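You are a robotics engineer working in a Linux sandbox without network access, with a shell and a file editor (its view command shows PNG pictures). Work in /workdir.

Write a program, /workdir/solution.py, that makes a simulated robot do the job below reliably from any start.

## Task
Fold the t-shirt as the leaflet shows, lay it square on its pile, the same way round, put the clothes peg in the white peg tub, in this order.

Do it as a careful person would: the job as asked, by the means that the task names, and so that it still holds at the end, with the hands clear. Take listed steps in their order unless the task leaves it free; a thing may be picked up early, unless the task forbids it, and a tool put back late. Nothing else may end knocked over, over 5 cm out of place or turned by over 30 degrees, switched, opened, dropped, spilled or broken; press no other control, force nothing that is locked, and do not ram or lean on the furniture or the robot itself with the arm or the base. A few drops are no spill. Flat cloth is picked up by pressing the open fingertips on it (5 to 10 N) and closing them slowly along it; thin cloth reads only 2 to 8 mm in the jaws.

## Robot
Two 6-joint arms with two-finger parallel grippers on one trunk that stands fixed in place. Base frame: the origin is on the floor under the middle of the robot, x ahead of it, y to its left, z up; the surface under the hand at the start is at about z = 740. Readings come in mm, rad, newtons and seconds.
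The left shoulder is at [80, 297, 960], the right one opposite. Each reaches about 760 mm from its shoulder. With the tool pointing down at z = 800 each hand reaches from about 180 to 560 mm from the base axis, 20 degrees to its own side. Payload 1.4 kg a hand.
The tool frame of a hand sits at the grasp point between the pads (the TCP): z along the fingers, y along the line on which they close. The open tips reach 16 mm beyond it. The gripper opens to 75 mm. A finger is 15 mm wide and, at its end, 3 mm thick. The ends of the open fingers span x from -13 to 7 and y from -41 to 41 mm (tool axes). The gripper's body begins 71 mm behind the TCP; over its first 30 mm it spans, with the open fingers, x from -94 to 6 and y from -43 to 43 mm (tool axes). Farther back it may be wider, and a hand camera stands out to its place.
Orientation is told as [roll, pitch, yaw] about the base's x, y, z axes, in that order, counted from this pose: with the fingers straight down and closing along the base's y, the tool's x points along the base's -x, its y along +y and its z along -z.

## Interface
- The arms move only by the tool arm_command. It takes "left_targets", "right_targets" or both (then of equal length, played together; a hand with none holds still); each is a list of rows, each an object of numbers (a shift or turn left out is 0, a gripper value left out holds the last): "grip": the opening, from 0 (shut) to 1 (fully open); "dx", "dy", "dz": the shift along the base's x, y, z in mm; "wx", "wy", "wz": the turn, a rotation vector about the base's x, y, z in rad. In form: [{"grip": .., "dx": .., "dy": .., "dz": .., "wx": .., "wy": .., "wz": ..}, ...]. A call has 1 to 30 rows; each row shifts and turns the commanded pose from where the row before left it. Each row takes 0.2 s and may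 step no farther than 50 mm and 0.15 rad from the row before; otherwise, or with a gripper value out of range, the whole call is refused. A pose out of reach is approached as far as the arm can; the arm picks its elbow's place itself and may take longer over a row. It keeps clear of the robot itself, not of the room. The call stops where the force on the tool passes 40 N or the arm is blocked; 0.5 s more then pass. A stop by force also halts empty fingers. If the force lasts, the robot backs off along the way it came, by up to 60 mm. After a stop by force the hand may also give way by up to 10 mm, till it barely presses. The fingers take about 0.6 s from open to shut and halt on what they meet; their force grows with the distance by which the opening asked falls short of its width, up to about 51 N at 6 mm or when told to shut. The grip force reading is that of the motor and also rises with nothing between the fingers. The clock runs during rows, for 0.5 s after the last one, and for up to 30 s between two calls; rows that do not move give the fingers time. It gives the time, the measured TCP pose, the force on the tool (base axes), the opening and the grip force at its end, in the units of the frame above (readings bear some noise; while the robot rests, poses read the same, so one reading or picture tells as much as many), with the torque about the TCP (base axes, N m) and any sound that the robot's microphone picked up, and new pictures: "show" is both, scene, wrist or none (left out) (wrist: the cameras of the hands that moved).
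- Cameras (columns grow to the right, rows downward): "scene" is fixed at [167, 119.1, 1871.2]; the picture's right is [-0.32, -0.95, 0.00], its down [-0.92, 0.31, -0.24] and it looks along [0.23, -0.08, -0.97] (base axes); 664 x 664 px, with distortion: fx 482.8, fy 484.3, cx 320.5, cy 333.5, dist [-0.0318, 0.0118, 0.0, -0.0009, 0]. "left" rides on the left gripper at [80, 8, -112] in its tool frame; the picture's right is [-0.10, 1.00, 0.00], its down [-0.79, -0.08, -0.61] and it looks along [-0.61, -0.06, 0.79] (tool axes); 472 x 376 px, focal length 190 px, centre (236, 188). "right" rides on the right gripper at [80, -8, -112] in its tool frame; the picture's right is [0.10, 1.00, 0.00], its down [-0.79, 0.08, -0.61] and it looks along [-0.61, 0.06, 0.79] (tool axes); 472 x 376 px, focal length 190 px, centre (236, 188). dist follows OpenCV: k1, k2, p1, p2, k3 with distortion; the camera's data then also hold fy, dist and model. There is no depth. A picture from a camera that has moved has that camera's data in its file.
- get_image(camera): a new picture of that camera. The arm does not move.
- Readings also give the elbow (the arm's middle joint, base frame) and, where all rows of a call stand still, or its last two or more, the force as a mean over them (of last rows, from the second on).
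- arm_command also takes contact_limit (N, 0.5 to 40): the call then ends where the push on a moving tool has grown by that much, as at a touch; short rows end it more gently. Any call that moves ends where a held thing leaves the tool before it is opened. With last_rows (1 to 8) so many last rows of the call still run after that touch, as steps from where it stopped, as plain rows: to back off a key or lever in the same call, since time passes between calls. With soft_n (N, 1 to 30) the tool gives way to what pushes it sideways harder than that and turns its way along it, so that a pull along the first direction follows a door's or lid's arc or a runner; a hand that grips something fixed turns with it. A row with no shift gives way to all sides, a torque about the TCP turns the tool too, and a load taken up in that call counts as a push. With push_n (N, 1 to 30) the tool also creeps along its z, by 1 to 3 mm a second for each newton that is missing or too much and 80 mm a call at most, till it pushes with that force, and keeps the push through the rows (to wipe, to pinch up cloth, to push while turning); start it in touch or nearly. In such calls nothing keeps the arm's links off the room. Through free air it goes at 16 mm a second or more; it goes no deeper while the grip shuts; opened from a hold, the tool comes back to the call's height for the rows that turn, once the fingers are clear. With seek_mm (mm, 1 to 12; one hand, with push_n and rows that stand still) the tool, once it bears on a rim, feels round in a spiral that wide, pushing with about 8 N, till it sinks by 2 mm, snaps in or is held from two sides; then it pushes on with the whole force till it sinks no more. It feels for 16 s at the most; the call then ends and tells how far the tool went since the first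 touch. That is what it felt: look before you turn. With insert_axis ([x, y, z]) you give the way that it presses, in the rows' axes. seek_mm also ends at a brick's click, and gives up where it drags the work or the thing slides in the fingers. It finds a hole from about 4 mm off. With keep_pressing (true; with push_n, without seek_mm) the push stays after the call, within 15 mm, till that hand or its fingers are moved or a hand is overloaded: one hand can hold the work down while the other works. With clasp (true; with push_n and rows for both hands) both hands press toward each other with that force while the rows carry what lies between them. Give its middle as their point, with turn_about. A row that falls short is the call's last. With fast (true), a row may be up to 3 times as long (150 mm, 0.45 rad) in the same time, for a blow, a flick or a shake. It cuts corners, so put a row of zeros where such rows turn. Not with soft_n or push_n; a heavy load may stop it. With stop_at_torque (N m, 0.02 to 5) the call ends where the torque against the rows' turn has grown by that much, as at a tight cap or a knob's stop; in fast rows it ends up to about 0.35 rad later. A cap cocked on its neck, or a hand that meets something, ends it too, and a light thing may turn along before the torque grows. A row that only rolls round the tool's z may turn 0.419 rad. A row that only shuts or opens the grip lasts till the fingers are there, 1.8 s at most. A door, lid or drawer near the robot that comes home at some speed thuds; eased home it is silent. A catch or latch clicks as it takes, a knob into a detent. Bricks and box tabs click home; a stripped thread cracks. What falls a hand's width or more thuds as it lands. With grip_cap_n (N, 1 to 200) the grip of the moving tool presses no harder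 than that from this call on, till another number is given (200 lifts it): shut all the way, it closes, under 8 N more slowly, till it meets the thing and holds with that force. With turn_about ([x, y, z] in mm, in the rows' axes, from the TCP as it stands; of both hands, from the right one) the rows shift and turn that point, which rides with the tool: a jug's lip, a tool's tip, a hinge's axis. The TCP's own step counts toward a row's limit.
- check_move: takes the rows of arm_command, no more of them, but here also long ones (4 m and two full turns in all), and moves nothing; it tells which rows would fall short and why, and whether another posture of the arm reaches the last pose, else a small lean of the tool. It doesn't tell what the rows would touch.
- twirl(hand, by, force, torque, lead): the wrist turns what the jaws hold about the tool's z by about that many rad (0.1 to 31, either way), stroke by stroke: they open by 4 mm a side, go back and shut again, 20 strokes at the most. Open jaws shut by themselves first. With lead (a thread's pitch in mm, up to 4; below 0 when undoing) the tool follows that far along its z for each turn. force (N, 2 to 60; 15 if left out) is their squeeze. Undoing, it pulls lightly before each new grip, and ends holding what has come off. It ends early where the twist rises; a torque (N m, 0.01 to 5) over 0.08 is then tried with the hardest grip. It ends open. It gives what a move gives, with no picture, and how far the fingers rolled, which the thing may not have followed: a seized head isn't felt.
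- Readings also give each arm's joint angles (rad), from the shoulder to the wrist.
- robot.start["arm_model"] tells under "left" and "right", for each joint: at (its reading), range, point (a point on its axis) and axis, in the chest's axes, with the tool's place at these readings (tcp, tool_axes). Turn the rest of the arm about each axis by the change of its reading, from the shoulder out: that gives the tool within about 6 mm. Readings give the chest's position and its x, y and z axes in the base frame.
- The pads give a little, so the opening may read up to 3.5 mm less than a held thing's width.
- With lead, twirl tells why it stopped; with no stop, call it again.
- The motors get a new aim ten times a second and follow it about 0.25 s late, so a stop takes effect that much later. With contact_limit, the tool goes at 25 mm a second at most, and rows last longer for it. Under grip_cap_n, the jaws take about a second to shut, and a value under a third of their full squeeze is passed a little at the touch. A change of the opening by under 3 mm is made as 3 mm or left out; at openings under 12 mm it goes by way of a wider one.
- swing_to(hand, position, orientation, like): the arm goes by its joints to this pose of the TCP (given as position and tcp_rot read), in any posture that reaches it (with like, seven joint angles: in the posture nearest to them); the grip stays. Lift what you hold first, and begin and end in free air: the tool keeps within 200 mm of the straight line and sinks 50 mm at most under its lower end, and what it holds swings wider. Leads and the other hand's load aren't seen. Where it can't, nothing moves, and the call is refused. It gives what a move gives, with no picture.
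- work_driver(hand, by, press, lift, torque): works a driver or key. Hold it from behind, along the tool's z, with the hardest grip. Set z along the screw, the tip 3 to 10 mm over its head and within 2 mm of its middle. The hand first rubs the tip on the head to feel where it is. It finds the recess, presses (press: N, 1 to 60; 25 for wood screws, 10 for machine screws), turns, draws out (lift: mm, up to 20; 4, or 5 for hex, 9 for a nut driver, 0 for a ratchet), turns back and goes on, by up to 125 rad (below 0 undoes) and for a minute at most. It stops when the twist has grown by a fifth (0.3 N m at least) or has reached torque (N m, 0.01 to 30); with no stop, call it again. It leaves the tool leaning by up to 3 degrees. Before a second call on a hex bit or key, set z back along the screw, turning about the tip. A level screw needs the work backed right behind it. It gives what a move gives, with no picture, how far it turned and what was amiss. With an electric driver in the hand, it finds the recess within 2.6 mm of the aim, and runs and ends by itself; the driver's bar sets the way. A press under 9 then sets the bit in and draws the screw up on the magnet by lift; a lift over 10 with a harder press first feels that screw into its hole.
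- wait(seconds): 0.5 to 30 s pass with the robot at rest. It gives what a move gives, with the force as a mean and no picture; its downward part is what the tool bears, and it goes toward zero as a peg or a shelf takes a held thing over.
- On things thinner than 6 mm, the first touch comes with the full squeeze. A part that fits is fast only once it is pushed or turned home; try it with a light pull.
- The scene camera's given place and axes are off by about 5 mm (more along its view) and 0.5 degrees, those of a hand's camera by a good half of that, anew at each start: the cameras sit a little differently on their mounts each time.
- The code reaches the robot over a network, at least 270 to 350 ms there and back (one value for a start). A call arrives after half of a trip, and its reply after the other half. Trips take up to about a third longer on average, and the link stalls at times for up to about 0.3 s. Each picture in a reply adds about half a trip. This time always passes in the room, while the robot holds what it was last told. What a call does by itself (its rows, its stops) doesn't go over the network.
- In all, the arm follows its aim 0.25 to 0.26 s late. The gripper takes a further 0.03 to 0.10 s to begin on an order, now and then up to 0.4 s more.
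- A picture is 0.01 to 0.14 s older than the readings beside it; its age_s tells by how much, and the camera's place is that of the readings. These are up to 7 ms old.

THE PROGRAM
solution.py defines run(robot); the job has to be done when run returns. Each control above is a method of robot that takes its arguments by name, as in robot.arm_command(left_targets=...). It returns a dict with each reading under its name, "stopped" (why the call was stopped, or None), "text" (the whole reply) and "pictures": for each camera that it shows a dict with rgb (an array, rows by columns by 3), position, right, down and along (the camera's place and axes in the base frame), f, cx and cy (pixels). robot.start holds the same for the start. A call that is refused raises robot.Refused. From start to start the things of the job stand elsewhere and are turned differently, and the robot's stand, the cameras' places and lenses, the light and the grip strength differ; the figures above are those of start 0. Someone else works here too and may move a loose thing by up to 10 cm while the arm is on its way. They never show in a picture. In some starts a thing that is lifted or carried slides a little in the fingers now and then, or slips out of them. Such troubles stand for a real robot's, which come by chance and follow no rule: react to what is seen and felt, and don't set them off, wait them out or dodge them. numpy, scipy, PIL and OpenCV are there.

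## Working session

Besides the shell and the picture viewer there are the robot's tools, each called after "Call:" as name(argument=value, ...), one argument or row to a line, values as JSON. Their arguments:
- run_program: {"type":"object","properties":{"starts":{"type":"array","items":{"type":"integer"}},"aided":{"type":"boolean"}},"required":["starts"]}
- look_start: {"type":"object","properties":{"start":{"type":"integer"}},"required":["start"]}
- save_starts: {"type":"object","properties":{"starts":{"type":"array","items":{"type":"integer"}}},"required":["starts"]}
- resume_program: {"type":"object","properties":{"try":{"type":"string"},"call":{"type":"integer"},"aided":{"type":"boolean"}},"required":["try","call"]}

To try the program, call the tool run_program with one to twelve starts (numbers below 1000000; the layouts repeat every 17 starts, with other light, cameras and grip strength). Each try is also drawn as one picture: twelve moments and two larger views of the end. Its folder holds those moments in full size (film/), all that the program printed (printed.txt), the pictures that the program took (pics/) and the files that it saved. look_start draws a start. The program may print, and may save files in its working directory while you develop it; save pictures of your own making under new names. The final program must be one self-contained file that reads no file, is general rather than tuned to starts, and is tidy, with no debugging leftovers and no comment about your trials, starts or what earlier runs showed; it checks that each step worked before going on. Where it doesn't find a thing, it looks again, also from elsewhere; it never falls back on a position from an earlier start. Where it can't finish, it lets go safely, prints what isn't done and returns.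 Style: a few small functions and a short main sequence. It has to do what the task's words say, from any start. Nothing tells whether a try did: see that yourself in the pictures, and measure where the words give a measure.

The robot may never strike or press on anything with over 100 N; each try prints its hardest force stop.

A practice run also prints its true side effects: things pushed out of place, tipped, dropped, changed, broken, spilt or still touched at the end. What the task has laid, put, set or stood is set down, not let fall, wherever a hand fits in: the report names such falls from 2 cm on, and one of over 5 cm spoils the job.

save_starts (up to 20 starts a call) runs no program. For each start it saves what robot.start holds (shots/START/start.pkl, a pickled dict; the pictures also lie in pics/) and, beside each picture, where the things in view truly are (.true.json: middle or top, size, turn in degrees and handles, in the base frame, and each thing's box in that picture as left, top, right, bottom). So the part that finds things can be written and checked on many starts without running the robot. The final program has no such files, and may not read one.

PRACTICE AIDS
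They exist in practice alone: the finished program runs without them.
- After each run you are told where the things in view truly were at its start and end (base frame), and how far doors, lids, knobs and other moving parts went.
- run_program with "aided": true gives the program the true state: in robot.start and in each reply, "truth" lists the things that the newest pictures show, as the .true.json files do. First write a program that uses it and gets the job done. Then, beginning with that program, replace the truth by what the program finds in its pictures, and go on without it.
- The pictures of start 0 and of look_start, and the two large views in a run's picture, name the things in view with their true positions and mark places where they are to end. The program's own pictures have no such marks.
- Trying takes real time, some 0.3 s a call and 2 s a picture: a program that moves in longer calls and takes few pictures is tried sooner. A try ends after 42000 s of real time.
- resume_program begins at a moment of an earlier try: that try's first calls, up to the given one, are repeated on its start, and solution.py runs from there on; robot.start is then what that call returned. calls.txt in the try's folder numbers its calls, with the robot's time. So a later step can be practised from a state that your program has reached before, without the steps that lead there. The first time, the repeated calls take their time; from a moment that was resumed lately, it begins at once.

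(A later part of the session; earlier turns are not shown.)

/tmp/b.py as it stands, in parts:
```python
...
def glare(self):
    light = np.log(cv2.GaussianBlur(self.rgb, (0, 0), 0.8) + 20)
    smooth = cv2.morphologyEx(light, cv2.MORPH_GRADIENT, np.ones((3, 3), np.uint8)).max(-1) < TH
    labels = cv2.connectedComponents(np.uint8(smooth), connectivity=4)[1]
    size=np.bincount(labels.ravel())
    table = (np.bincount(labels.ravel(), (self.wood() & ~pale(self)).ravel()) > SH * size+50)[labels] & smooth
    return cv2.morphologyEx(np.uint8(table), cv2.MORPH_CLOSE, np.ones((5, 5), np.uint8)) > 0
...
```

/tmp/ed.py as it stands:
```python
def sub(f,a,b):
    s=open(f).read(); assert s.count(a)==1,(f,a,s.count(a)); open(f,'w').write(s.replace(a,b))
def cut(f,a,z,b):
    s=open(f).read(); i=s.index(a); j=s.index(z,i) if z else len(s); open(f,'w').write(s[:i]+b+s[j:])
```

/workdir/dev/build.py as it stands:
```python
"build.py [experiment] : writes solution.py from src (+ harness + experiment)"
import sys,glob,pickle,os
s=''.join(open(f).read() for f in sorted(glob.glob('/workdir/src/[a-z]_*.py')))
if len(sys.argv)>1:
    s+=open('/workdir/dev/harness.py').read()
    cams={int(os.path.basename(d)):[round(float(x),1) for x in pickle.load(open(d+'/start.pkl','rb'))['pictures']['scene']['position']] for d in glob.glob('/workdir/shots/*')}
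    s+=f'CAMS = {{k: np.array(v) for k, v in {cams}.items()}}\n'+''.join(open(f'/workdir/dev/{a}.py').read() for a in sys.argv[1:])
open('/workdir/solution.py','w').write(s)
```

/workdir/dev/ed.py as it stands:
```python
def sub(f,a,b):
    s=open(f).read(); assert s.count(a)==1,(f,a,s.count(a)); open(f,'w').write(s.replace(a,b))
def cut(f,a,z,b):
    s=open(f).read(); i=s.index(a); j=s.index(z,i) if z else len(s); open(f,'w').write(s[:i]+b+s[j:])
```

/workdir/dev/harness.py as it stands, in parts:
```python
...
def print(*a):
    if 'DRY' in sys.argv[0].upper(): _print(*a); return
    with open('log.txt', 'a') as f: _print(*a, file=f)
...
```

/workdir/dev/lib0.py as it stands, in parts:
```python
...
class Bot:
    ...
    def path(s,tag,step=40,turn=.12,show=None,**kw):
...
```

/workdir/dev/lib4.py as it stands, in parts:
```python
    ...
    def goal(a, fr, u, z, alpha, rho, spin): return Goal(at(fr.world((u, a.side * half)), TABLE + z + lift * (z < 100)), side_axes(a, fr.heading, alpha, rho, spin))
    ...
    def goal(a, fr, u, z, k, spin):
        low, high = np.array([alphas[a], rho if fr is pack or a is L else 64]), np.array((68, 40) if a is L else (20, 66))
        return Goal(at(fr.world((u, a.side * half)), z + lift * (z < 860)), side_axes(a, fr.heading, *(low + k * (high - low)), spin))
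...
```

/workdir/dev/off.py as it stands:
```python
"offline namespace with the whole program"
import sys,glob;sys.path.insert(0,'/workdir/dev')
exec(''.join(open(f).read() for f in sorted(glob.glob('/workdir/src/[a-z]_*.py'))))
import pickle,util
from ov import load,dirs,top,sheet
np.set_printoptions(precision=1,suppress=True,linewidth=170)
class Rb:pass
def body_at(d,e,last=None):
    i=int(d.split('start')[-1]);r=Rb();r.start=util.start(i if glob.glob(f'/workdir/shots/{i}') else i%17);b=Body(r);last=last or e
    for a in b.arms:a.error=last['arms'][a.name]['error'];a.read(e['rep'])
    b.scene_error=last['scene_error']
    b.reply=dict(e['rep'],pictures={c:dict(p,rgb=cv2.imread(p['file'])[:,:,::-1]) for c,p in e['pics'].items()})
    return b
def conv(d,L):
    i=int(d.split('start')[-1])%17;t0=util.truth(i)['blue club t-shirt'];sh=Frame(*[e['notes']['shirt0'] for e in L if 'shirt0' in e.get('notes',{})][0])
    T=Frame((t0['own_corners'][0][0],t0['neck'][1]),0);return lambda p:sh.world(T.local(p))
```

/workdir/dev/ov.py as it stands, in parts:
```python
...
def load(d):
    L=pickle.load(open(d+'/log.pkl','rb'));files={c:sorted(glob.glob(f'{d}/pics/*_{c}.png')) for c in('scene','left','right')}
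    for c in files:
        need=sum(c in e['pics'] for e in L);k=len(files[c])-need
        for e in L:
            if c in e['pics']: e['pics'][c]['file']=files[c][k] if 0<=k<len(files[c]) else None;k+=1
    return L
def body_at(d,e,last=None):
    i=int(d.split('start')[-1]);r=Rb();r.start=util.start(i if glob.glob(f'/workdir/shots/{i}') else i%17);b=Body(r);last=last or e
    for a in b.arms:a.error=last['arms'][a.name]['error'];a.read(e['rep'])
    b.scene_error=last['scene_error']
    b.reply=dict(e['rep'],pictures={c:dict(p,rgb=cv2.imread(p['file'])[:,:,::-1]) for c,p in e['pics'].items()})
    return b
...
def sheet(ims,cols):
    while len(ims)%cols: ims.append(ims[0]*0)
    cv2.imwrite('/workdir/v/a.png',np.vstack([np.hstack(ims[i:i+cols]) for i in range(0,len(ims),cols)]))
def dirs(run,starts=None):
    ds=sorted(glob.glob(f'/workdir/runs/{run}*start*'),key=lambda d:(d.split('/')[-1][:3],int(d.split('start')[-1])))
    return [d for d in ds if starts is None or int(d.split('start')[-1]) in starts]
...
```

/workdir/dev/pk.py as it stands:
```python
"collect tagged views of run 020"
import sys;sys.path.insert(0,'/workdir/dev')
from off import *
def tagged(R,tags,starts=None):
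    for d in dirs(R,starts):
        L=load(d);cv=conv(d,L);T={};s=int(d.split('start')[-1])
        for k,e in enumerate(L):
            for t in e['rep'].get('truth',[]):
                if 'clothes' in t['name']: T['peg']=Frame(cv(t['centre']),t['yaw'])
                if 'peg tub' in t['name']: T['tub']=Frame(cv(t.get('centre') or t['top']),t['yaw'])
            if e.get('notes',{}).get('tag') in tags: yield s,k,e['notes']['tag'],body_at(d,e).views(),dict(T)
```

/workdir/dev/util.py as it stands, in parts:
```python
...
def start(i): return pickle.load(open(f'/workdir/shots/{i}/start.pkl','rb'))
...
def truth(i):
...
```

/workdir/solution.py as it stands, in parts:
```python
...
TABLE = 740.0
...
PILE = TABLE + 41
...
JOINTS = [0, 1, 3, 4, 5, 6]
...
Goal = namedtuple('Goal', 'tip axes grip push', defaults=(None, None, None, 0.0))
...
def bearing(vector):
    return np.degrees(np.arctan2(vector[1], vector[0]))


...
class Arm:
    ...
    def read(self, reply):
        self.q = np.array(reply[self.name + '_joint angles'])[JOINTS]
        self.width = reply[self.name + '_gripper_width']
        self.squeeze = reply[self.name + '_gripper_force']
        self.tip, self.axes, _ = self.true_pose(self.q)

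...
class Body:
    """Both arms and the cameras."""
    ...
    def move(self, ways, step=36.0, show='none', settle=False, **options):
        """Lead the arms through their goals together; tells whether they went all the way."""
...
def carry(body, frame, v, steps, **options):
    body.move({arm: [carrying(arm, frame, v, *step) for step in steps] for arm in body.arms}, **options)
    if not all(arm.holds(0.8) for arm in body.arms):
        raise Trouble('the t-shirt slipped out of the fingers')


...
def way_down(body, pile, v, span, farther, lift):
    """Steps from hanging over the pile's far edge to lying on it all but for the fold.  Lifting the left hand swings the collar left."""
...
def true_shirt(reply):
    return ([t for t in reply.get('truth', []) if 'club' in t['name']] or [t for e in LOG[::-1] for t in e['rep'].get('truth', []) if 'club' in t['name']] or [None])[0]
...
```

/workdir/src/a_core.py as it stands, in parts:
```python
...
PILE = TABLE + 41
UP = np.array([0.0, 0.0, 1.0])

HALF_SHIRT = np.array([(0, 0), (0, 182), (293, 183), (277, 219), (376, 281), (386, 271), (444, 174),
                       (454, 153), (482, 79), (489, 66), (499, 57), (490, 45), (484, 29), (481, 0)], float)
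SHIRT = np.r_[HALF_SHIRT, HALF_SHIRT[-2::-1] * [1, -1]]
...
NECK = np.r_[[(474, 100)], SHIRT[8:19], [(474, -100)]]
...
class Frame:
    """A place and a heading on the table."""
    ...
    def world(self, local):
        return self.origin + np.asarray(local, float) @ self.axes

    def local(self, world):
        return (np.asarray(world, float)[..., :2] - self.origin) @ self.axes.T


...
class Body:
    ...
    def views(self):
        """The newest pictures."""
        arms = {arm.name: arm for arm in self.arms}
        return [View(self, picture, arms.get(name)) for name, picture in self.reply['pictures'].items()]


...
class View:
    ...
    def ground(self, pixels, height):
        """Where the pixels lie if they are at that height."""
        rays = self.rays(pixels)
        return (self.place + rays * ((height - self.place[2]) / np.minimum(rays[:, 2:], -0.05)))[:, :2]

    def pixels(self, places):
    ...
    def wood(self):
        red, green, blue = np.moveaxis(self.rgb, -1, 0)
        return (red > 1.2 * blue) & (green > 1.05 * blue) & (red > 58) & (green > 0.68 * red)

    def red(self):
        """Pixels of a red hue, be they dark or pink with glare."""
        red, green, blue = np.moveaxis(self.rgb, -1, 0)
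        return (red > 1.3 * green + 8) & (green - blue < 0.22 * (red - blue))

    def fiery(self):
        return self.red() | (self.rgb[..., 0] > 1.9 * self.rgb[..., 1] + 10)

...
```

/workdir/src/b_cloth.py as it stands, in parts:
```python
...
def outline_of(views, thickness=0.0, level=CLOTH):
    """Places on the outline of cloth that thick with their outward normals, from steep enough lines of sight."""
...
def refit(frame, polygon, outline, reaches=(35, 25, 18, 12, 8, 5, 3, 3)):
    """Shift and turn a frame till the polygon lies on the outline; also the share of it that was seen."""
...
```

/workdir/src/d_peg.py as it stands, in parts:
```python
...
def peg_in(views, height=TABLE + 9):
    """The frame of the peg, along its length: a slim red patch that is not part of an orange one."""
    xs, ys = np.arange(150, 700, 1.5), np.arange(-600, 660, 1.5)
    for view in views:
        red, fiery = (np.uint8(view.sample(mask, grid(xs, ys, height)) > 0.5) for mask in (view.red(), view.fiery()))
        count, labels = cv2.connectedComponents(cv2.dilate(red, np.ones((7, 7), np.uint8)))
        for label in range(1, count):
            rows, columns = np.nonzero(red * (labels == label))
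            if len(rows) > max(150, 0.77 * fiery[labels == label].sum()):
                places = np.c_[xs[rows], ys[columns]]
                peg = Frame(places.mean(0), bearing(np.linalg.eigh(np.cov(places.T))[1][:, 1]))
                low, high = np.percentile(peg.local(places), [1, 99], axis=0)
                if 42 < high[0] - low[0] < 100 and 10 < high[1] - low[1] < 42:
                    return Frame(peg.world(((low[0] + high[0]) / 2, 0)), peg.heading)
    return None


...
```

View /workdir/v/a.png

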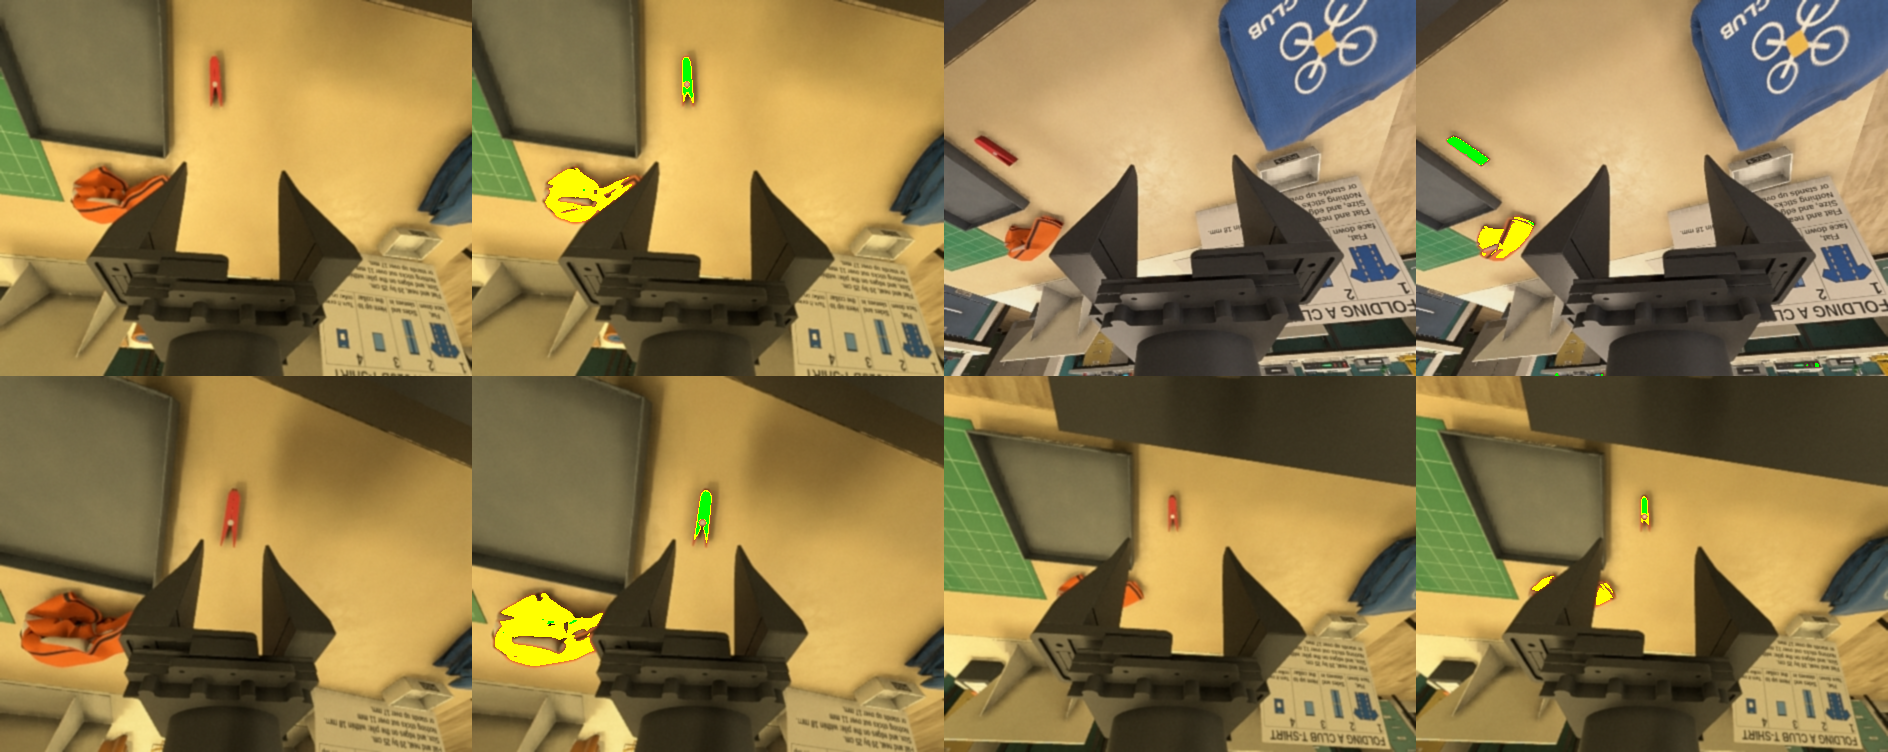

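```bash
cd /workdir; cat > dev/hue.py <<'E'
import sys;sys.path.insert(0,'/workdir/dev')
from pk import *
REF=np.array([205,170,120.]);out=[]
for R in '020','021','022':
  for d in dirs(R):
    L=load(d);cv=conv(d,L);peg=None;s=int(d.split('start')[-1])
    t0=util.truth(s%17)['blue club t-shirt']['neck'][1];cl=np.array([540,t0-411.])
    for k,e in enumerate(L):
        for t in e['rep'].get('truth',[]):
            if 'clothes' in t['name']: peg=np.r_[cv(t['centre']),t['centre'][2]]
        if peg is None or not e['pics'] or (k%3 and k<len(L)-32 and R!='020'): continue
        for v in body_at(d,e).views():
            if v.arm is None: continue
            w=v.wood()&~v.fiery()
            if w.sum()<2000: continue
            tab=np.median(v.rgb[w],0);m=np.uint8(v.fiery()|v.red());n,lab=cv2.connectedComponents(m)
            for i in range(1,n):
                r,c=np.nonzero(lab==i)
                if len(r)<40: continue
                g=v.ground([[c.mean(),r.mean()]],749)[0]
                kind='peg' if np.linalg.norm(g-peg[:2])<30 and peg[2]<760 else 'cloth' if np.linalg.norm(g-cl)<110 else None
                if kind: out.append((R,s,k,v.arm.name,kind,tab,v.rgb[r,c][::max(1,len(r)//300)]))
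pickle.dump(out,open('dev/hue.pkl','wb'))
E
python dev/hue.py; python - <<'E'
import pickle,numpy as np
np.set_printoptions(precision=2,suppress=True,linewidth=170)
O=pickle.load(open('/workdir/dev/hue.pkl','rb'))
hue=lambda p:(p[:,1]-p[:,2])/np.maximum(p[:,0]-p[:,2],1)
T=np.array([o[5] for o in O]);print('table g/r',np.percentile(T[:,1]/T[:,0],[0,5,50,95,100]),'b/r',np.percentile(T[:,2]/T[:,0],[0,5,50,95,100]))
REF=np.array([1,.83,.58])
for name,f in ('raw',lambda o:o[6]),('bal',lambda o:o[6]*REF*o[5][0]/o[5]):
  for pc in 25,50,75:
    for kind in 'peg','cloth':
        h=np.array([np.percentile(hue(f(o)),pc) for o in O if o[4]==kind]);print(name,pc,kind,len(h),np.percentile(h,[0,1,5,50,95,99,100]))
E
```

```text
table g/r [0.77 0.82 0.85 0.91 0.98] b/r [0.43 0.51 0.6  0.69 0.77]
raw 25 peg 570 [0.01 0.03 0.04 0.07 0.15 0.18 0.19]
raw 25 cloth 1026 [0.14 0.22 0.28 0.32 0.36 0.38 0.4 ]
raw 50 peg 570 [0.02 0.04 0.07 0.1  0.19 0.23 0.24]
raw 50 cloth 1026 [0.2  0.26 0.3  0.34 0.37 0.38 0.41]
raw 75 peg 570 [0.07 0.09 0.11 0.15 0.25 0.27 0.28]
raw 75 cloth 1026 [0.26 0.29 0.31 0.34 0.38 0.39 0.41]
bal 25 peg 570 [0.02 0.04 0.04 0.07 0.13 0.15 0.17]
bal 25 cloth 1026 [0.14 0.21 0.27 0.31 0.34 0.36 0.38]
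bal 50 peg 570 [0.04 0.05 0.06 0.1  0.15 0.17 0.19]
bal 50 cloth 1026 [0.19 0.26 0.29 0.33 0.35 0.36 0.38]
bal 75 peg 570 [0.08 0.1  0.11 0.15 0.19 0.21 0.23]
bal 75 cloth 1026 [0.25 0.29 0.31 0.33 0.35 0.37 0.38]
```

```bash
cd /workdir; python - <<'E'
import sys;sys.path.insert(0,'dev')
from ed import *
A,B,C,D,M=('src/'+n+'.py' for n in('a_core','b_cloth','c_shirt','d_peg','e_main'))
sub(A,'''        """Pixels of a red hue, be they dark or pink with glare."""
        red, green, blue = np.moveaxis(self.rgb, -1, 0)
''','''        """Pixels of a red hue, be they dark or pink with glare.  The table tells the cast of the light."""
        cast = np.median(np.r_[self.rgb[self.wood()], [WOOD]], axis=0) / WOOD
        red, green, blue = np.moveaxis(self.rgb * cast[0] / cast, -1, 0)
''')
sub(A,"UP = np.array([0.0, 0.0, 1.0])\n","UP = np.array([0.0, 0.0, 1.0])\nWOOD = np.array([200.0, 168, 118])                         # colour of the table in plain light\n")
sub(D,"max(150, 0.77 * fiery","max(150, 0.65 * fiery")
E
cat > dev/pegtest.py <<'E'
import sys;sys.path.insert(0,'/workdir/dev')
from pk import *
n=0;E=[];bad=[];ims=[]
for R in sys.argv[1:]:
  for d in dirs(R):
    L=load(d);cv=conv(d,L);peg=None;s=int(d.split('start')[-1])
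    for k,e in enumerate(L):
        for t in e['rep'].get('truth',[]):
            if 'clothes' in t['name']: peg=np.r_[cv(t['centre']),t['centre'][2]];yaw=t['yaw']
        if peg is None or not e['pics'] or (k%4 and k<95 and R!='020'): continue
        for v in body_at(d,e).views():
            if v.arm is None or peg[2]>756: continue
            f=peg_in([v]);p=v.pixels(peg[None])[0];vis=25<p[0]<447 and 25<p[1]<150 and np.linalg.norm(peg-v.place)<480
            if f is not None and np.linalg.norm(f.origin-peg[:2])<25: E.append(np.r_[Frame(peg,yaw).local(f.origin),(f.heading-yaw+90)%180-90]);continue
            if f is not None or vis:
                print(R,s,k,e['who'],v.arm.name,'FALSE' if f is not None else 'missed',f and f.origin,peg)
                im=np.clip(v.rgb,0,255).astype(np.uint8)[:220,:,::-1].copy();cv2.putText(im,f'{R} {s} {k}',(3,18),0,.6,(0,0,255),2);ims.append(im)
E=np.array(E);print(len(E),np.abs(E).mean(0),np.percentile(np.abs(E),97,axis=0))
if ims: sheet(ims[:20],4)
E
python dev/pegtest.py 020 021 022
```

```text
020 18 43 grab left missed None [ 217.5 -329.   748. ]
020 40 0 travel left FALSE [ 376.1 -192.3] [ 339.1 -184.3  748. ]
020 58 0 travel left FALSE [ 372.2 -378. ] [ 343. -372.  748.]
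020 58 1 travel left FALSE [ 521.1 -424.4] [ 343. -372.  748.]
021 108 0 travel left FALSE [ 377.3 -188.7] [ 340.4 -185.6  748. ]
022 108 0 travel left FALSE [ 377.3 -188.7] [ 340.3 -185.6  748. ]
022 119 32 travel left FALSE [ 374.4 -176.8] [ 415.5 -220.2  748. ]
022 127 0 travel left FALSE [ 357.3 -302. ] [ 331.6 -310.3  748. ]
022 127 24 travel left FALSE [ 360.1 -356.4] [ 331.6 -310.3  748. ]
461 [4.1 2.1 2.2] [11.5  6.2  7.8]
```

View /workdir/v/a.png

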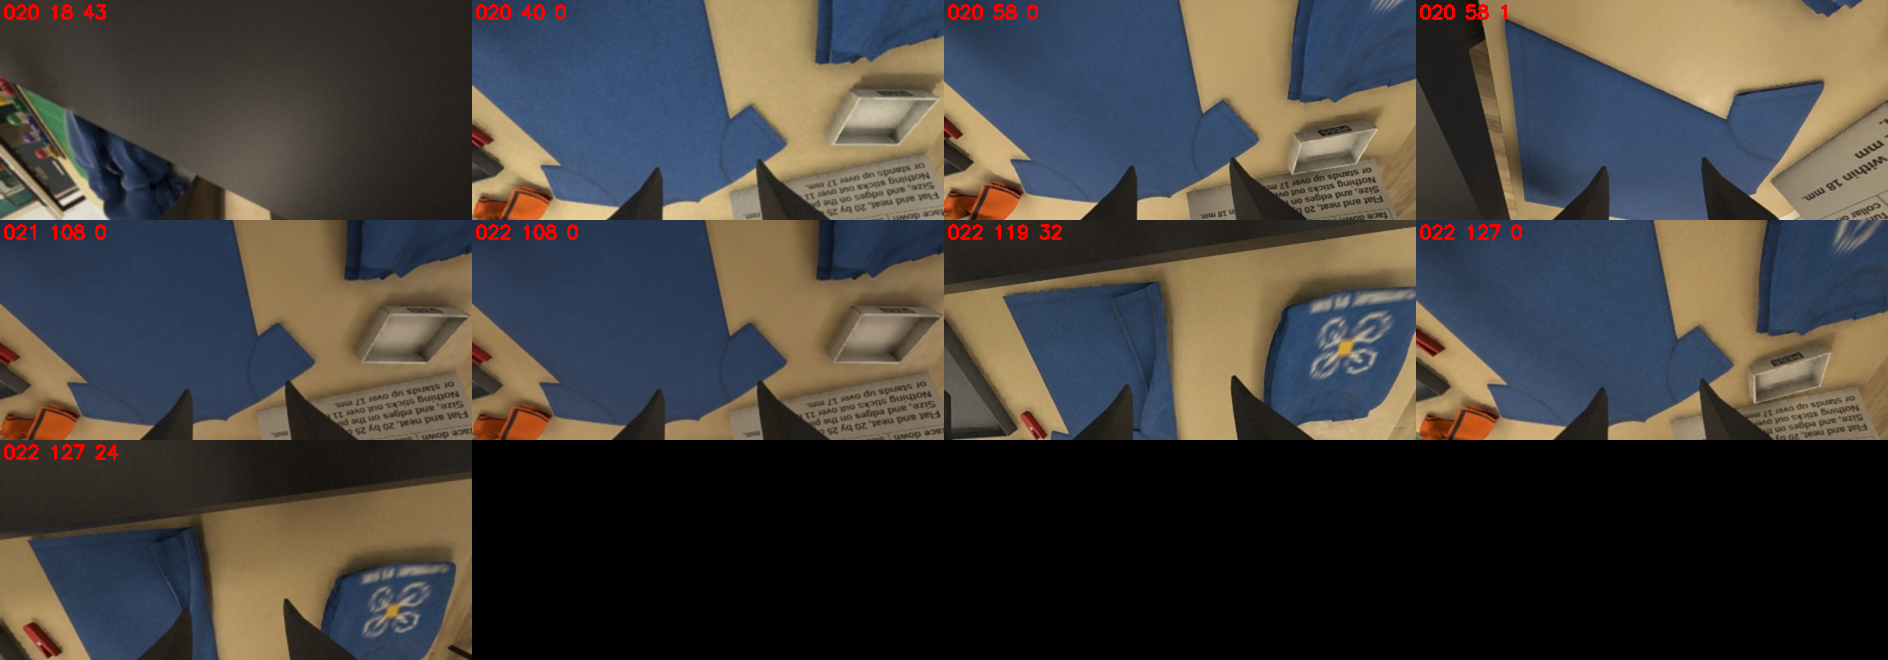

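```bash
cd /workdir; cat > dev/sd.py <<'E'
"side folds relative to the collar"
import sys;sys.path.insert(0,'/workdir/dev')
from pk import *
def prof(views,fr,us,th,s):
    p,n=outline_of(views,th);p=fr.local(p);n=n@fr.axes.T
    return [np.median(s*p[m,1]) if (m:=(s*n[:,1]>.7)&(abs(p[:,0]-u)<12)&(abs(s*p[:,1]-100)<45)).sum()>2 else np.nan for u in us]
US=[30,120,220,300,360,410,450]
for R in sys.argv[1:]:
  A=[]
  for d in dirs(R):
    L=load(d);N=lambda t:[k for k,e in enumerate(L) if t in e.get('notes',{})]
    if not N('strip'): continue
    sh=Frame(*L[N('shirt0')[0]]['notes']['shirt0'])
    k=[k for k,e in enumerate(L) if e['pics'] and len(e['moved'])==2 and k>8][1]
    views=[v for e in L[k-1:k+1] for v in body_at(d,e).views()]
    s1,_=refit(sh,SHIRT[len(HALF_SHIRT)-5:],outline_of(views))
    first=prof(views,s1,US,12,1)
    k=N('strip')[0];views=[v for e in L[k-2:k+1] for v in body_at(d,e).views()]
    st=Frame(*L[k]['notes']['strip'][:2]);nk,seen=refit(Frame(st.world((-243,0)),st.heading),NECK,outline_of(views))
    c=st.local(nk.world((490,0)));fr=Frame(st.world((c[0]-490,c[1])),st.heading)
    l,r=prof(views,fr,US,16,1),prof(views,fr,US,16,-1)
    f=lambda a:' '.join(f'{x:3.0f}' for x in a)
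    mv=sh.local(s1.world((240,0)))-(240,0)
    print(d[-3:],'first',f(first),f'moved {mv[1]:3.0f} {s1.heading-sh.heading:4.1f} | L',f(l),'| R',f(r),f'| neck {c[1]:3.0f}');A.append([first,l,r])
  print(np.nanmean(A,0).round())
E
python dev/sd.py 021 022
```

```text
103 first  91  95  89  89  95  95  89 moved   8 -1.5 | L  98 105 108 105 104 102  98 | R  94  92  94  89  90  92  93 | neck  -6
104 first  89  93  89  91  90  90  89 moved   3 -1.5 | L  88  95  98  96  98  97  94 | R  91  91  94  94  95  97  96 | neck  -1
105 first  95  95  85  89  88  87  88 moved   6  0.1 | L  93  95  96  96  94  92  91 | R  96  98  98  96  95  96  94 | neck   1
108 first  84  91  86  90  90  90  91 moved   2 -0.4 | L  88 102 105 106 102  97  93 | R  92  94  93  93  95  98 100 | neck  -5
109 first  97  91  81  76  83  82  81 moved   7 -0.5 | L  90  90  91  87  87  85  84 | R 103 101 100  98  98  99  98 | neck   5
110 first  93  95  93  89  91  87  83 moved   6 -1.8 | L  92  99 102 101  99  94  89 | R  99  94  96  95  97  99  99 | neck  -2
112 first  86  88  85  87  90  89  81 moved   4 -0.6 | L  95  96  96  96  96  94  89 | R 103 105 105  99  99  99  99 | neck   3
114 first  78  92  90  89  96  99  98 moved   6 -0.9 | L  92 102 104 104 103 102 100 | R  94  96  96  92  93  95  95 | neck  -4
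115 first  88  97  93  90  93  91  91 moved   3 -0.9 | L  92 102 102 101 100  96  94 | R 101 100 100  97 100 101 102 | neck  -0
116 first  92  95  91  83  91  91  90 moved   4 -0.5 | L  95 100  98 101 100  97  95 | R  97  97  95  95  98 100 101 | neck  -1
[[ 89.  93.  88.  87.  91.  90.  88.]
 [ 92.  99. 100.  99.  98.  95.  93.]
 [ 97.  97.  97.  95.  96.  97.  98.]]
104 first  83  88  84  85  85  83  76 moved   4 -1.5 | L  97 103 106 103 102  97  92 | R  76  77  70  74  74  80  84 | neck -14
107 first  91  91  83  80  80  87  79 moved   6 -0.6 | L  95  96  97  95  95  93  91 | R  96  98  97  92  92  91  88 | neck  -0
108 first  82  85  77  85  85  85  86 moved   3 -0.3 | L  89  92  94  93  89  87  85 | R  95  94  96  92  93  90  87 | neck   1
117 first  80  83  90  82  88  86  84 moved   3 -1.7 | L  91  96  98  97  96  93  91 | R  93  97  98  93  93  94  92 | neck  -1
119 first  94  90  77  78  84  83  79 moved   5 -0.8 | L  88  90  91  91  90  88  80 | R  95  99 100  98  97  98  97 | neck   4
120 first  99  90  80  76  82  84  83 moved  10 -0.6 | L  95  91  92  91  91  91  89 | R  97  95  98  92  92  92  93 | neck   2
123 first  85  90  84  82  79  79  74 moved   4 -1.5 | L  91  96  96  95  95  90  81 | R  90  96  97  93  90  89  86 | neck  -1
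127 first  86  81  75  77  85  82  83 moved  10 -1.6 | L  90  92  95  95  95  95  93 | R  81  83  85  82  82  87  90 | neck  -6
128 first  86  90  87  88  87  86  84 moved   2 -2.4 | L  95 103 103 102 100  97  91 | R  89  87  86  84  85  87  86 | neck  -8
130 first  85  88  81  82  81  81  81 moved   5 -1.2 | L  88  94  94  93  92  91  87 | R  86  87  87  87  86  89  88 | neck  -3
133 first  85  87  78  74  73  81  82 moved   4 -0.7 | L  86  84  88  88  85  84  83 | R  94  91  91  90  90  92  94 | neck   3
135 first  83  87  83  81  88  85  81 moved   7 -0.9 | L  88  94  95  94  95  93  91 | R  88  88  87  87  86  88  90 | neck  -4
[[87. 88. 82. 81. 83. 83. 81.]
 [91. 94. 96. 95. 94. 92. 88.]
 [90. 91. 91. 89. 88. 90. 90.]]
```

```bash
cd /workdir; for d in runs/022*; do echo $d $(ls $d/film | sed -n '8,11p') $(grep carry $d/log.txt | grep " l " | awk '{print $3}' | tr '\n' ' '); done; python -c "
from PIL import Image;print(Image.open('runs/022_start107/film/00_0s.png').size)"
```

```text
runs/022_start104 07_191s.png 08_232s.png 09_264s.png 10_298s.png t=247.2 t=250.8 t=254.8 t=257.5 t=260.6
runs/022_start107 07_195s.png 08_230s.png 09_262s.png 10_299s.png t=248.3 t=252.1 t=256.8 t=259.7 t=262.1
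runs/022_start108 07_185s.png 08_229s.png 09_280s.png 10_319s.png t=243.9 t=250.4 t=256.5 t=263.3 t=267.2 t=273.8 t=277.4 t=279.9
runs/022_start117 07_185s.png 08_230s.png 09_257s.png 10_310s.png t=245.0 t=248.3 t=252.4 t=254.7 t=256.9
runs/022_start119 07_184s.png 08_233s.png 09_287s.png 10_310s.png t=275.7 t=279.5 t=284.2 t=287.2 t=289.4
runs/022_start120 07_244s.png 08_272s.png 09_362s.png 10_450s.png t=255.7 t=259.4 t=263.9 t=266.2 t=268.4
runs/022_start123 07_182s.png 08_228s.png 09_260s.png 10_297s.png t=246.1 t=250.1 t=255.3 t=258.1 t=260.4
runs/022_start127 07_186s.png 08_237s.png 09_270s.png 10_306s.png t=256.9 t=260.6 t=265.1 t=267.6 t=269.9
runs/022_start128 07_194s.png 08_240s.png 09_276s.png 10_327s.png t=244.1 t=247.6 t=252.3 t=254.8 t=256.9
runs/022_start130 07_180s.png 08_229s.png 09_268s.png 10_304s.png t=252.8 t=256.9 t=262.3 t=265.4 t=267.6
runs/022_start133 07_192s.png 08_241s.png 09_278s.png 10_317s.png t=244.0 t=248.8 t=255.8 t=262.7 t=265.1 t=271.8 t=275.2 t=277.6
runs/022_start135 07_188s.png 08_238s.png 09_277s.png 10_315s.png t=264.1 t=267.9 t=272.6 t=275.1 t=277.4
(640, 400)
```

```bash
cd /workdir; ls -t dev | head -50 | tr '\n' ' '; grep -l "resum" dev/*.py; ls runs | awk -F_ '{print $1}' | uniq -c | tr '\n' ' '; sed -n 1,3p runs/022_start133/calls.txt; grep -n "" runs/022_start133/calls.txt | sed -n 72,95p | cut -c1-120; sed -n '/ pile \[/,/on pile/p' runs/022_start133/log.txt | grep -v " r tip" | cut -c1-110
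```

```text
sd.py pegtest.py hue.pkl hue.py harness.py h2.py dr.sh x10.py src_r021 pa.py st.py wd.py fin.py rs.py dry.py src_r019 pk.py x9.py ov.py tr.py src_r018 x8.py pr2.py pr.py bl2.py bl.py sv.py hl.py x7.py hq.py hp.py ld.py lp.py ed.py x6.py tab.py pw.py x5.py off.py raw.py q1.py b_cloth_r012.py a_core_r012.py wp.py sq.py x4.py lib4.py air2.py air.py k6.py       1 002       1 003       4 004      12 005      12 006      12 007       1 008       1 009       5 010       1 011      12 012       8 013      12 014       8 015      12 016      12 018      12 019      12 020      12 021      12 022 1 2.5 s arm_command
2 6.2 s arm_command
3 10.9 s arm_command
72:72 216.7 s arm_command
73:73 219.8 s arm_command
74:74 221.8 s arm_command
75:75 224.2 s arm_command
76:76 228.8 s arm_command
77:77 230.3 s arm_command
78:78 232.3 s arm_command
79:79 234.1 s arm_command
80:80 236.3 s arm_command
81:81 239.7 s arm_command
82:82 241.1 s arm_command
83:83 244.0 s arm_command
84:84 248.8 s arm_command
85:85 255.8 s arm_command
86:86 262.7 s arm_command
87:87 265.1 s arm_command
88:88 271.8 s arm_command
89:89 275.2 s arm_command
90:90 277.6 s arm_command
91:91 281.4 s arm_command
92:92 288.8 s arm_command
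93:93 293.4 s arm_command
94:94 295.9 s arm_command
95:95 300.0 s arm_command
   pile [320.6 454.5] 8.3 true (array([319.7, 454.2]), 9.0)
 75 travel    t=228.8 T=45001 l tip [456.7 101.9 890. ] miss [-2.9  1.  -0. ] F [-10.8, 3.4, -2.7] w 75.1 0.1 
 76 travel    t=230.3 T=45005 l tip [485.6  64.7 852.6] miss [-2.6 -0.7 -1.4] F [-11.7, 3.4, -2.6] w 47.6 0.0 
 77 hover     t=232.3 T=45013 l tip [490.4  63.9 807. ] miss [ 2.1 -1.5  8. ] F [1.3, -0.4, 3.3] w 47.6 0.1 
 78 hover     t=234.1 T=45022 l tip [486.8  64.4 785.1] miss [-1.5 -1.  -0.9] F [-1.9, 0.9, 2.1] w 47.6 0.0 
 79 press     t=236.3 T=45103 l tip [487.3  66.1 746.5] miss [-1.   0.7  0.5] F [1.8, 0.1, 10.9] w 47.6 0.1 
 80 pinch     t=239.7 T=45364 l tip [478.   69.2 747.9] miss [11.6 -4.7  1.9] F [8.2, -3.1, 5.8] w 6.7 27.8 
 81 pinch_end t=241.1 T=45499 l tip [469.9  69.9 753.7] miss [ 3.6 -4.  -2.3] F [1.1, -0.3, -1.8] w 6.4 26.9 
 82 carry     t=244.0 T=45669 l tip [ 371.8  110.7 1025.3] miss [-7.3 -1.1  1.3] F [2.4, -3.3, 4.4] w 6.4 25.3
 83 carry     t=248.8 T=45913 l tip [ 409.8  537.  1019.2] miss [ -2.1  -9.9 -12.1] F [-5.8, -11.0, -5.3] w 6.
 84 carry     t=255.8 T=46318 l tip [251.3 522.  836.1] miss [ 3.  -2.9  2. ] F [1.2, -1.5, 2.3] w 6.1 24.4 
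     spot print_votes [323.7 445.6] 4.2503852880685145 0.49
   offsets [ 23.8 -12.6  -4. ]
 85 carry     t=262.7 T=46730 l tip [ 412.1  542.5 1028.9] miss [ 0.2 -4.4 -2.5] F [-4.4, -9.1, -5.4] w 4.9 58
 86 carry     t=265.1 T=46806 l tip [ 408.9  540.3 1034. ] miss [-3.  -6.6 -2.1] F [-5.3, -10.8, -7.7] w 4.9 5
 87 carry     t=271.8 T=47044 l tip [250.5 525.7 837. ] miss [4.3 1.2 2.3] F [0.9, -1.3, 3.6] w 4.9 58.0 
     spot print_votes [323.7 451.6] 4.2503852880685145 0.5
   offsets [24.7 -6.6 -4. ]
 88 carry     t=275.2 T=47170 l tip [229.9 520.3 808.9] miss [ 5.  -1.4 -0.1] F [1.8, -2.1, 3.3] w 4.9 57.9 
 89 carry     t=277.6 T=47246 l tip [220.4 519.5 798.5] miss [ 5.  -0.8  3.5] F [3.4, -1.2, 6.2] w 4.9 57.5 
 90 let_go    t=281.4 T=47343 l tip [201.3 534.8 872.7] miss [ 7.3 18.6 -2.3] F [-1.0, -0.4, -2.7] w 26.1 0.0 
 92 travel    t=293.4 T=47370 l tip [ 282.1  459.7 1019.9] miss [ 6.  11.6  3.9] F [-0.8, -0.9, -4.2] w 74.5 0
 93 travel    t=295.9 T=47375 l tip [ 398.   467.7 1009.3] miss [ 3.2  2.5 -6.7] F [-8.2, -2.8, -6.1] w 74.5 0
     spot print_votes [310.2 456.1] 2.2503852880685145 0.53
   offsets [11.9 -3.4 -6. ]
 94 travel    t=300.0 T=47383 l tip [328.   63.9 999.1] miss [-2.   3.9 -0.9] F [-7.2, 6.5, -6.3] w 74.5 0.1 
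   on pile laid middle [3.8 5. ] corners [ 116.  108.  -98.  112. -112.  -74.  109. -126.] top 817.0 neck [127
```

Call:
save_starts(
  starts=[133,120,107,128,108],
)

```text
shots/133: start.pkl, pics/000_scene.true.json, pics/000_right.true.json, pics/000_left.true.json
shots/120: start.pkl, pics/000_scene.true.json, pics/000_right.true.json, pics/000_left.true.json
shots/107: start.pkl, pics/000_scene.true.json, pics/000_right.true.json, pics/000_left.true.json
shots/128: start.pkl, pics/000_scene.true.json, pics/000_right.true.json, pics/000_left.true.json
shots/108: start.pkl, pics/000_scene.true.json, pics/000_right.true.json, pics/000_left.true.json
```

```bash
cd /workdir; cat > dev/mkstate.py <<'E'
"mkstate.py R:start ... -> dev/states.py with the state after the fold is pinched"
import sys,base64,zlib;sys.path.insert(0,'/workdir/dev')
from pk import *
S=[]
for a in sys.argv[1:]:
    R,s=a.split(':');d=dirs(R,[int(s)])[0];L=load(d);st=util.start(int(s))
    N=lambda t:[e['notes'][t] for e in L if t in e.get('notes',{})]
    k1=[k for k,e in enumerate(L) if e['who']=='carry'][0]-1;k0=[k for k,e in enumerate(L) if 'pilefit' in e.get('notes',{})][0]
    T=[t for e in L[:k0+1] for t in e['rep'].get('truth',[]) if 'folded' in t['name'] and t['centre'][2]>760][-1]
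    for k in k0,k1:
        S.append(dict(start=int(s),stage='pinched' if k==k1 else 'found',t=L[k]['t'],arms=L[k]['arms'],scene_error=L[k]['scene_error'],pile=N('pilefit')[0][:2],pack=N('pack')[-1],shirt0=N('shirt0')[0],
            t0=[t for t in st['truth'] if 'club' in t['name']][0] if 'truth' in st else util.truth(int(s))['blue club t-shirt'],model=st['arm_model'],true_pile=T))
    print(d,'found',k0+1,'pinched',k1+1,L[k1]['t'])
open('dev/states.py','w').write('import base64, zlib\nSTATES = pickle.loads(zlib.decompress(base64.b64decode(%r)))\n'%base64.b64encode(zlib.compress(pickle.dumps(S))).decode()+'''
def restore(robot):
    global CONV, BODY, SHIRT0, TRUE
    s = min(STATES, key=lambda s: abs(s['t'] - robot.start['t']) + np.abs(np.array(robot.start['left_joint angles'])[JOINTS] - s['arms']['left']['q']).sum() * 20)
    robot.start.setdefault('arm_model', s['model']); robot.start.setdefault('chest position', [0, 0, 960.])
    body = BODY = Body(robot); body.scene_error = s['scene_error']
    for a in body.arms:
        o = s['arms'][a.name]
        a.error, a.height_error, a.order, a.aim, a.lag, a.slack, a.goal = o['error'], o['height'], o['order'], o['aim'], o['lag'], o['slack'], Goal(*o['goal'])
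        a.grip = a.goal.grip; a.read(robot.start)
    SHIRT0 = Frame(*s['shirt0']); T = Frame((s['t0']['own_corners'][0][0], s['t0']['neck'][1]), 0); CONV = lambda p: SHIRT0.world(T.local(p))
    TRUE = Frame(CONV(s['true_pile']['centre']), s['true_pile']['yaw'] + 90 + SHIRT0.heading)
    print('resumed', s['start'], s['stage'], s['t'], robot.start['t'])
    return body, Frame(*s['pile']), Frame(*s['pack'][:2]), s['pack'][2], s
''')
E
cat > dev/x11.py <<'E'
def where(body, tag):
    t = true_shirt(body.reply); l, r = (a.tip for a in body.arms); fr = Frame((l + r) / 2, bearing(l - r) - 90); z = (l[2] + r[2]) / 2
    f = lambda p: np.r_[fr.local(CONV(p)), p[2] - z].round().astype(int).tolist()
    print('   where', tag, 't', round(body.reply['t'], 1), 'hem', *map(f, t['own_corners'][:2]), 'cuffs', *map(f, t['own_corners'][2:]), 'neck', f(t['neck']), 'z', round(z - PILE))
def run(robot):
    body, pile, pack, size, s = restore(robot)
    v = size[1] / 2 - 14; span = size[0] - 34
    way = (8, TABLE + 50, 0), (40, TABLE + 130, -5), (85, TABLE + 205, -20), (95, PILE + span + 42, -35)
    for back, height, lean in way:
        carry(body, pack, v, [((span - size[0] / 2 - back, 0, height), lean)], show='both'); where(body, 'lift')
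    for _ in range(2):
        body.move({arm: [Goal()] * 10 for arm in body.arms}, show='both'); where(body, 'wait')
    way = way_down(body, pile, v, span, 0, 0)
    for step in way:
        carry(body, pile, v, [step], step=30, show='both'); where(body, 'down')
E
sleep 5; python dev/mkstate.py 022:133 022:120 022:107 022:128 022:108; python dev/build.py h2 states x11; python -c "
import ast;ast.parse(open('/workdir/solution.py').read())"
```

```text
/workdir/runs/022_start133 found 74 pinched 81 241.1
/workdir/runs/022_start120 found 81 pinched 88 252.8
/workdir/runs/022_start107 found 76 pinched 85 245.3
/workdir/runs/022_start128 found 75 pinched 82 239.7
/workdir/runs/022_start108 found 75 pinched 82 240.9
```

```bash
cd /workdir; grep " 252.8 s" runs/022_start120/calls.txt; grep " 245.3 s" runs/022_start107/calls.txt; grep " 239.7 s" runs/022_start128/calls.txt; grep " 240.9 s" runs/022_start108/calls.txt; grep -n "^WATCH\|^def run\|^_run" solution.py
```

```text
88 252.8 s arm_command
86 245.3 s arm_command
83 239.7 s arm_command
83 240.9 s arm_command
1142:def run(robot):
1240:WATCH = set()
1276:def run(robot):
```

Call:
resume_program(
  try="022_start133",
  call=81,
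  aided=true,
)

```text
start 133: the program ran to its end; ended at 272 s after 12 calls; force stops 0; side effects: club tee is still touched; picture: runs/024_start133/film.png
truly, at the start (base frame, mm): blue club t-shirt middle [434.0, 80.0, 742.0], its own corners (two of the hem, then the upper outer ends) [[174.0, -102.0, 742.0], [174.0, 262.0, 743.0], [561.0, 355.0, 743.0], [561.0, -195.0, 743.0]], the middle of its top edge [658.0, 80.0, 742.0], 100% lying open; clothes peg middle [327.0, -169.0, 748.0], turned 9.0 degrees; white peg tub top [560.0, 517.0, 744.0], turned -87.0 degrees; folded blue t-shirt middle [333.0, 454.0, 771.0], turned -81.0 degrees; folded blue t-shirt middle [347.0, 455.0, 750.0], turned -84.0 degrees; field tray middle [315.0, -347.0, 755.0], turned -90.0 degrees; peg tub middle [560.0, 517.0, 756.0], turned -87.0 degrees; landing cloth middle [547.0, -331.0, 769.0], its own corners [[525.0, -313.0, 767.0], [570.0, -433.0, 745.0], [479.0, -230.0, 766.0], [564.0, -272.0, 740.0]], 16% lying open
truly, at the end (base frame, mm): blue club t-shirt middle [345.0, 448.0, 796.0], its own corners (two of the hem, then the upper outer ends) [[387.0, 497.0, 783.0], [421.0, 392.0, 791.0], [423.0, 495.0, 800.0], [381.0, 408.0, 804.0]], the middle of its top edge [472.0, 452.0, 772.0], 25% lying open; clothes peg middle [327.0, -169.0, 748.0], turned 9.0 degrees; white peg tub top [560.0, 517.0, 744.0], turned -87.0 degrees; folded blue t-shirt middle [333.0, 454.0, 771.0], turned -81.0 degrees; folded blue t-shirt middle [347.0, 455.0, 750.0], turned -84.0 degrees; peg tub middle [560.0, 517.0, 756.0], turned -87.0 degrees
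```

```bash
cd /workdir; ls runs | tail -3; grep "where\|resumed" runs/024_start133/log.txt; python - <<'E'
import sys;sys.path.insert(0,'/workdir/dev')
from pk import *
d='/workdir/runs/024_start133';L=load(d);ims=[]
for k in 1,3,5,6,7,8,9,11:
    for c in 'left','right':
        im=cv2.imread(L[k]['pics'][c]['file']);cv2.putText(im,f'{k} {c}',(3,18),0,.6,(0,0,255),2);ims.append(im[:300])
sheet(ims,4)
E
```

```text
022_start133
022_start135
024_start133
resumed 133 pinched 241.1 239.7
   where lift t 240.9 hem [-190, 34, -15] [-182, -17, -15] cuffs [-93, 80, -4] [-102, -73, -5] neck [-202, 8, -17] z -22
   where lift t 242.9 hem [-156, 21, -99] [-147, -28, -99] cuffs [-62, 73, -87] [-70, -81, -79] neck [-166, -5, -101] z 62
   where lift t 244.9 hem [-72, 14, -175] [-63, -32, -176] cuffs [-13, 72, -120] [-26, -80, -110] neck [-83, -10, -177] z 138
   where lift t 246.8 hem [9, 49, -205] [5, -37, -196] cuffs [34, 64, -139] [4, -62, -132] neck [39, -5, -223] z 212
   where wait t 250.2 hem [-5, 46, -206] [-3, -40, -196] cuffs [20, 64, -143] [-2, -63, -132] neck [16, -8, -225] z 212
   where wait t 253.6 hem [-5, 45, -206] [-3, -40, -196] cuffs [20, 63, -143] [-1, -64, -132] neck [18, -9, -225] z 212
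   where down t 259.8 hem [-20, 40, -196] [18, -69, -196] cuffs [31, 46, -162] [23, -51, -140] neck [57, -13, -217] z 198
   where down t 261.8 hem [-22, 40, -161] [16, -71, -161] cuffs [34, 41, -160] [25, -45, -138] neck [63, -15, -202] z 163
   where down t 263.9 hem [-15, 41, -147] [23, -72, -147] cuffs [42, 41, -147] [32, -43, -127] neck [69, -16, -189] z 149
   where down t 267.0 hem [43, 45, -102] [80, -68, -102] cuffs [100, 44, -102] [83, -37, -81] neck [127, -12, -143] z 104
   where down t 269.4 hem [99, 47, -54] [132, -65, -54] cuffs [151, 44, -44] [109, -40, -32] neck [188, -3, -82] z 56
   where down t 271.8 hem [129, 47, -24] [155, -61, -16] cuffs [164, 42, -7] [116, -42, -3] neck [210, -5, -35] z 26
```

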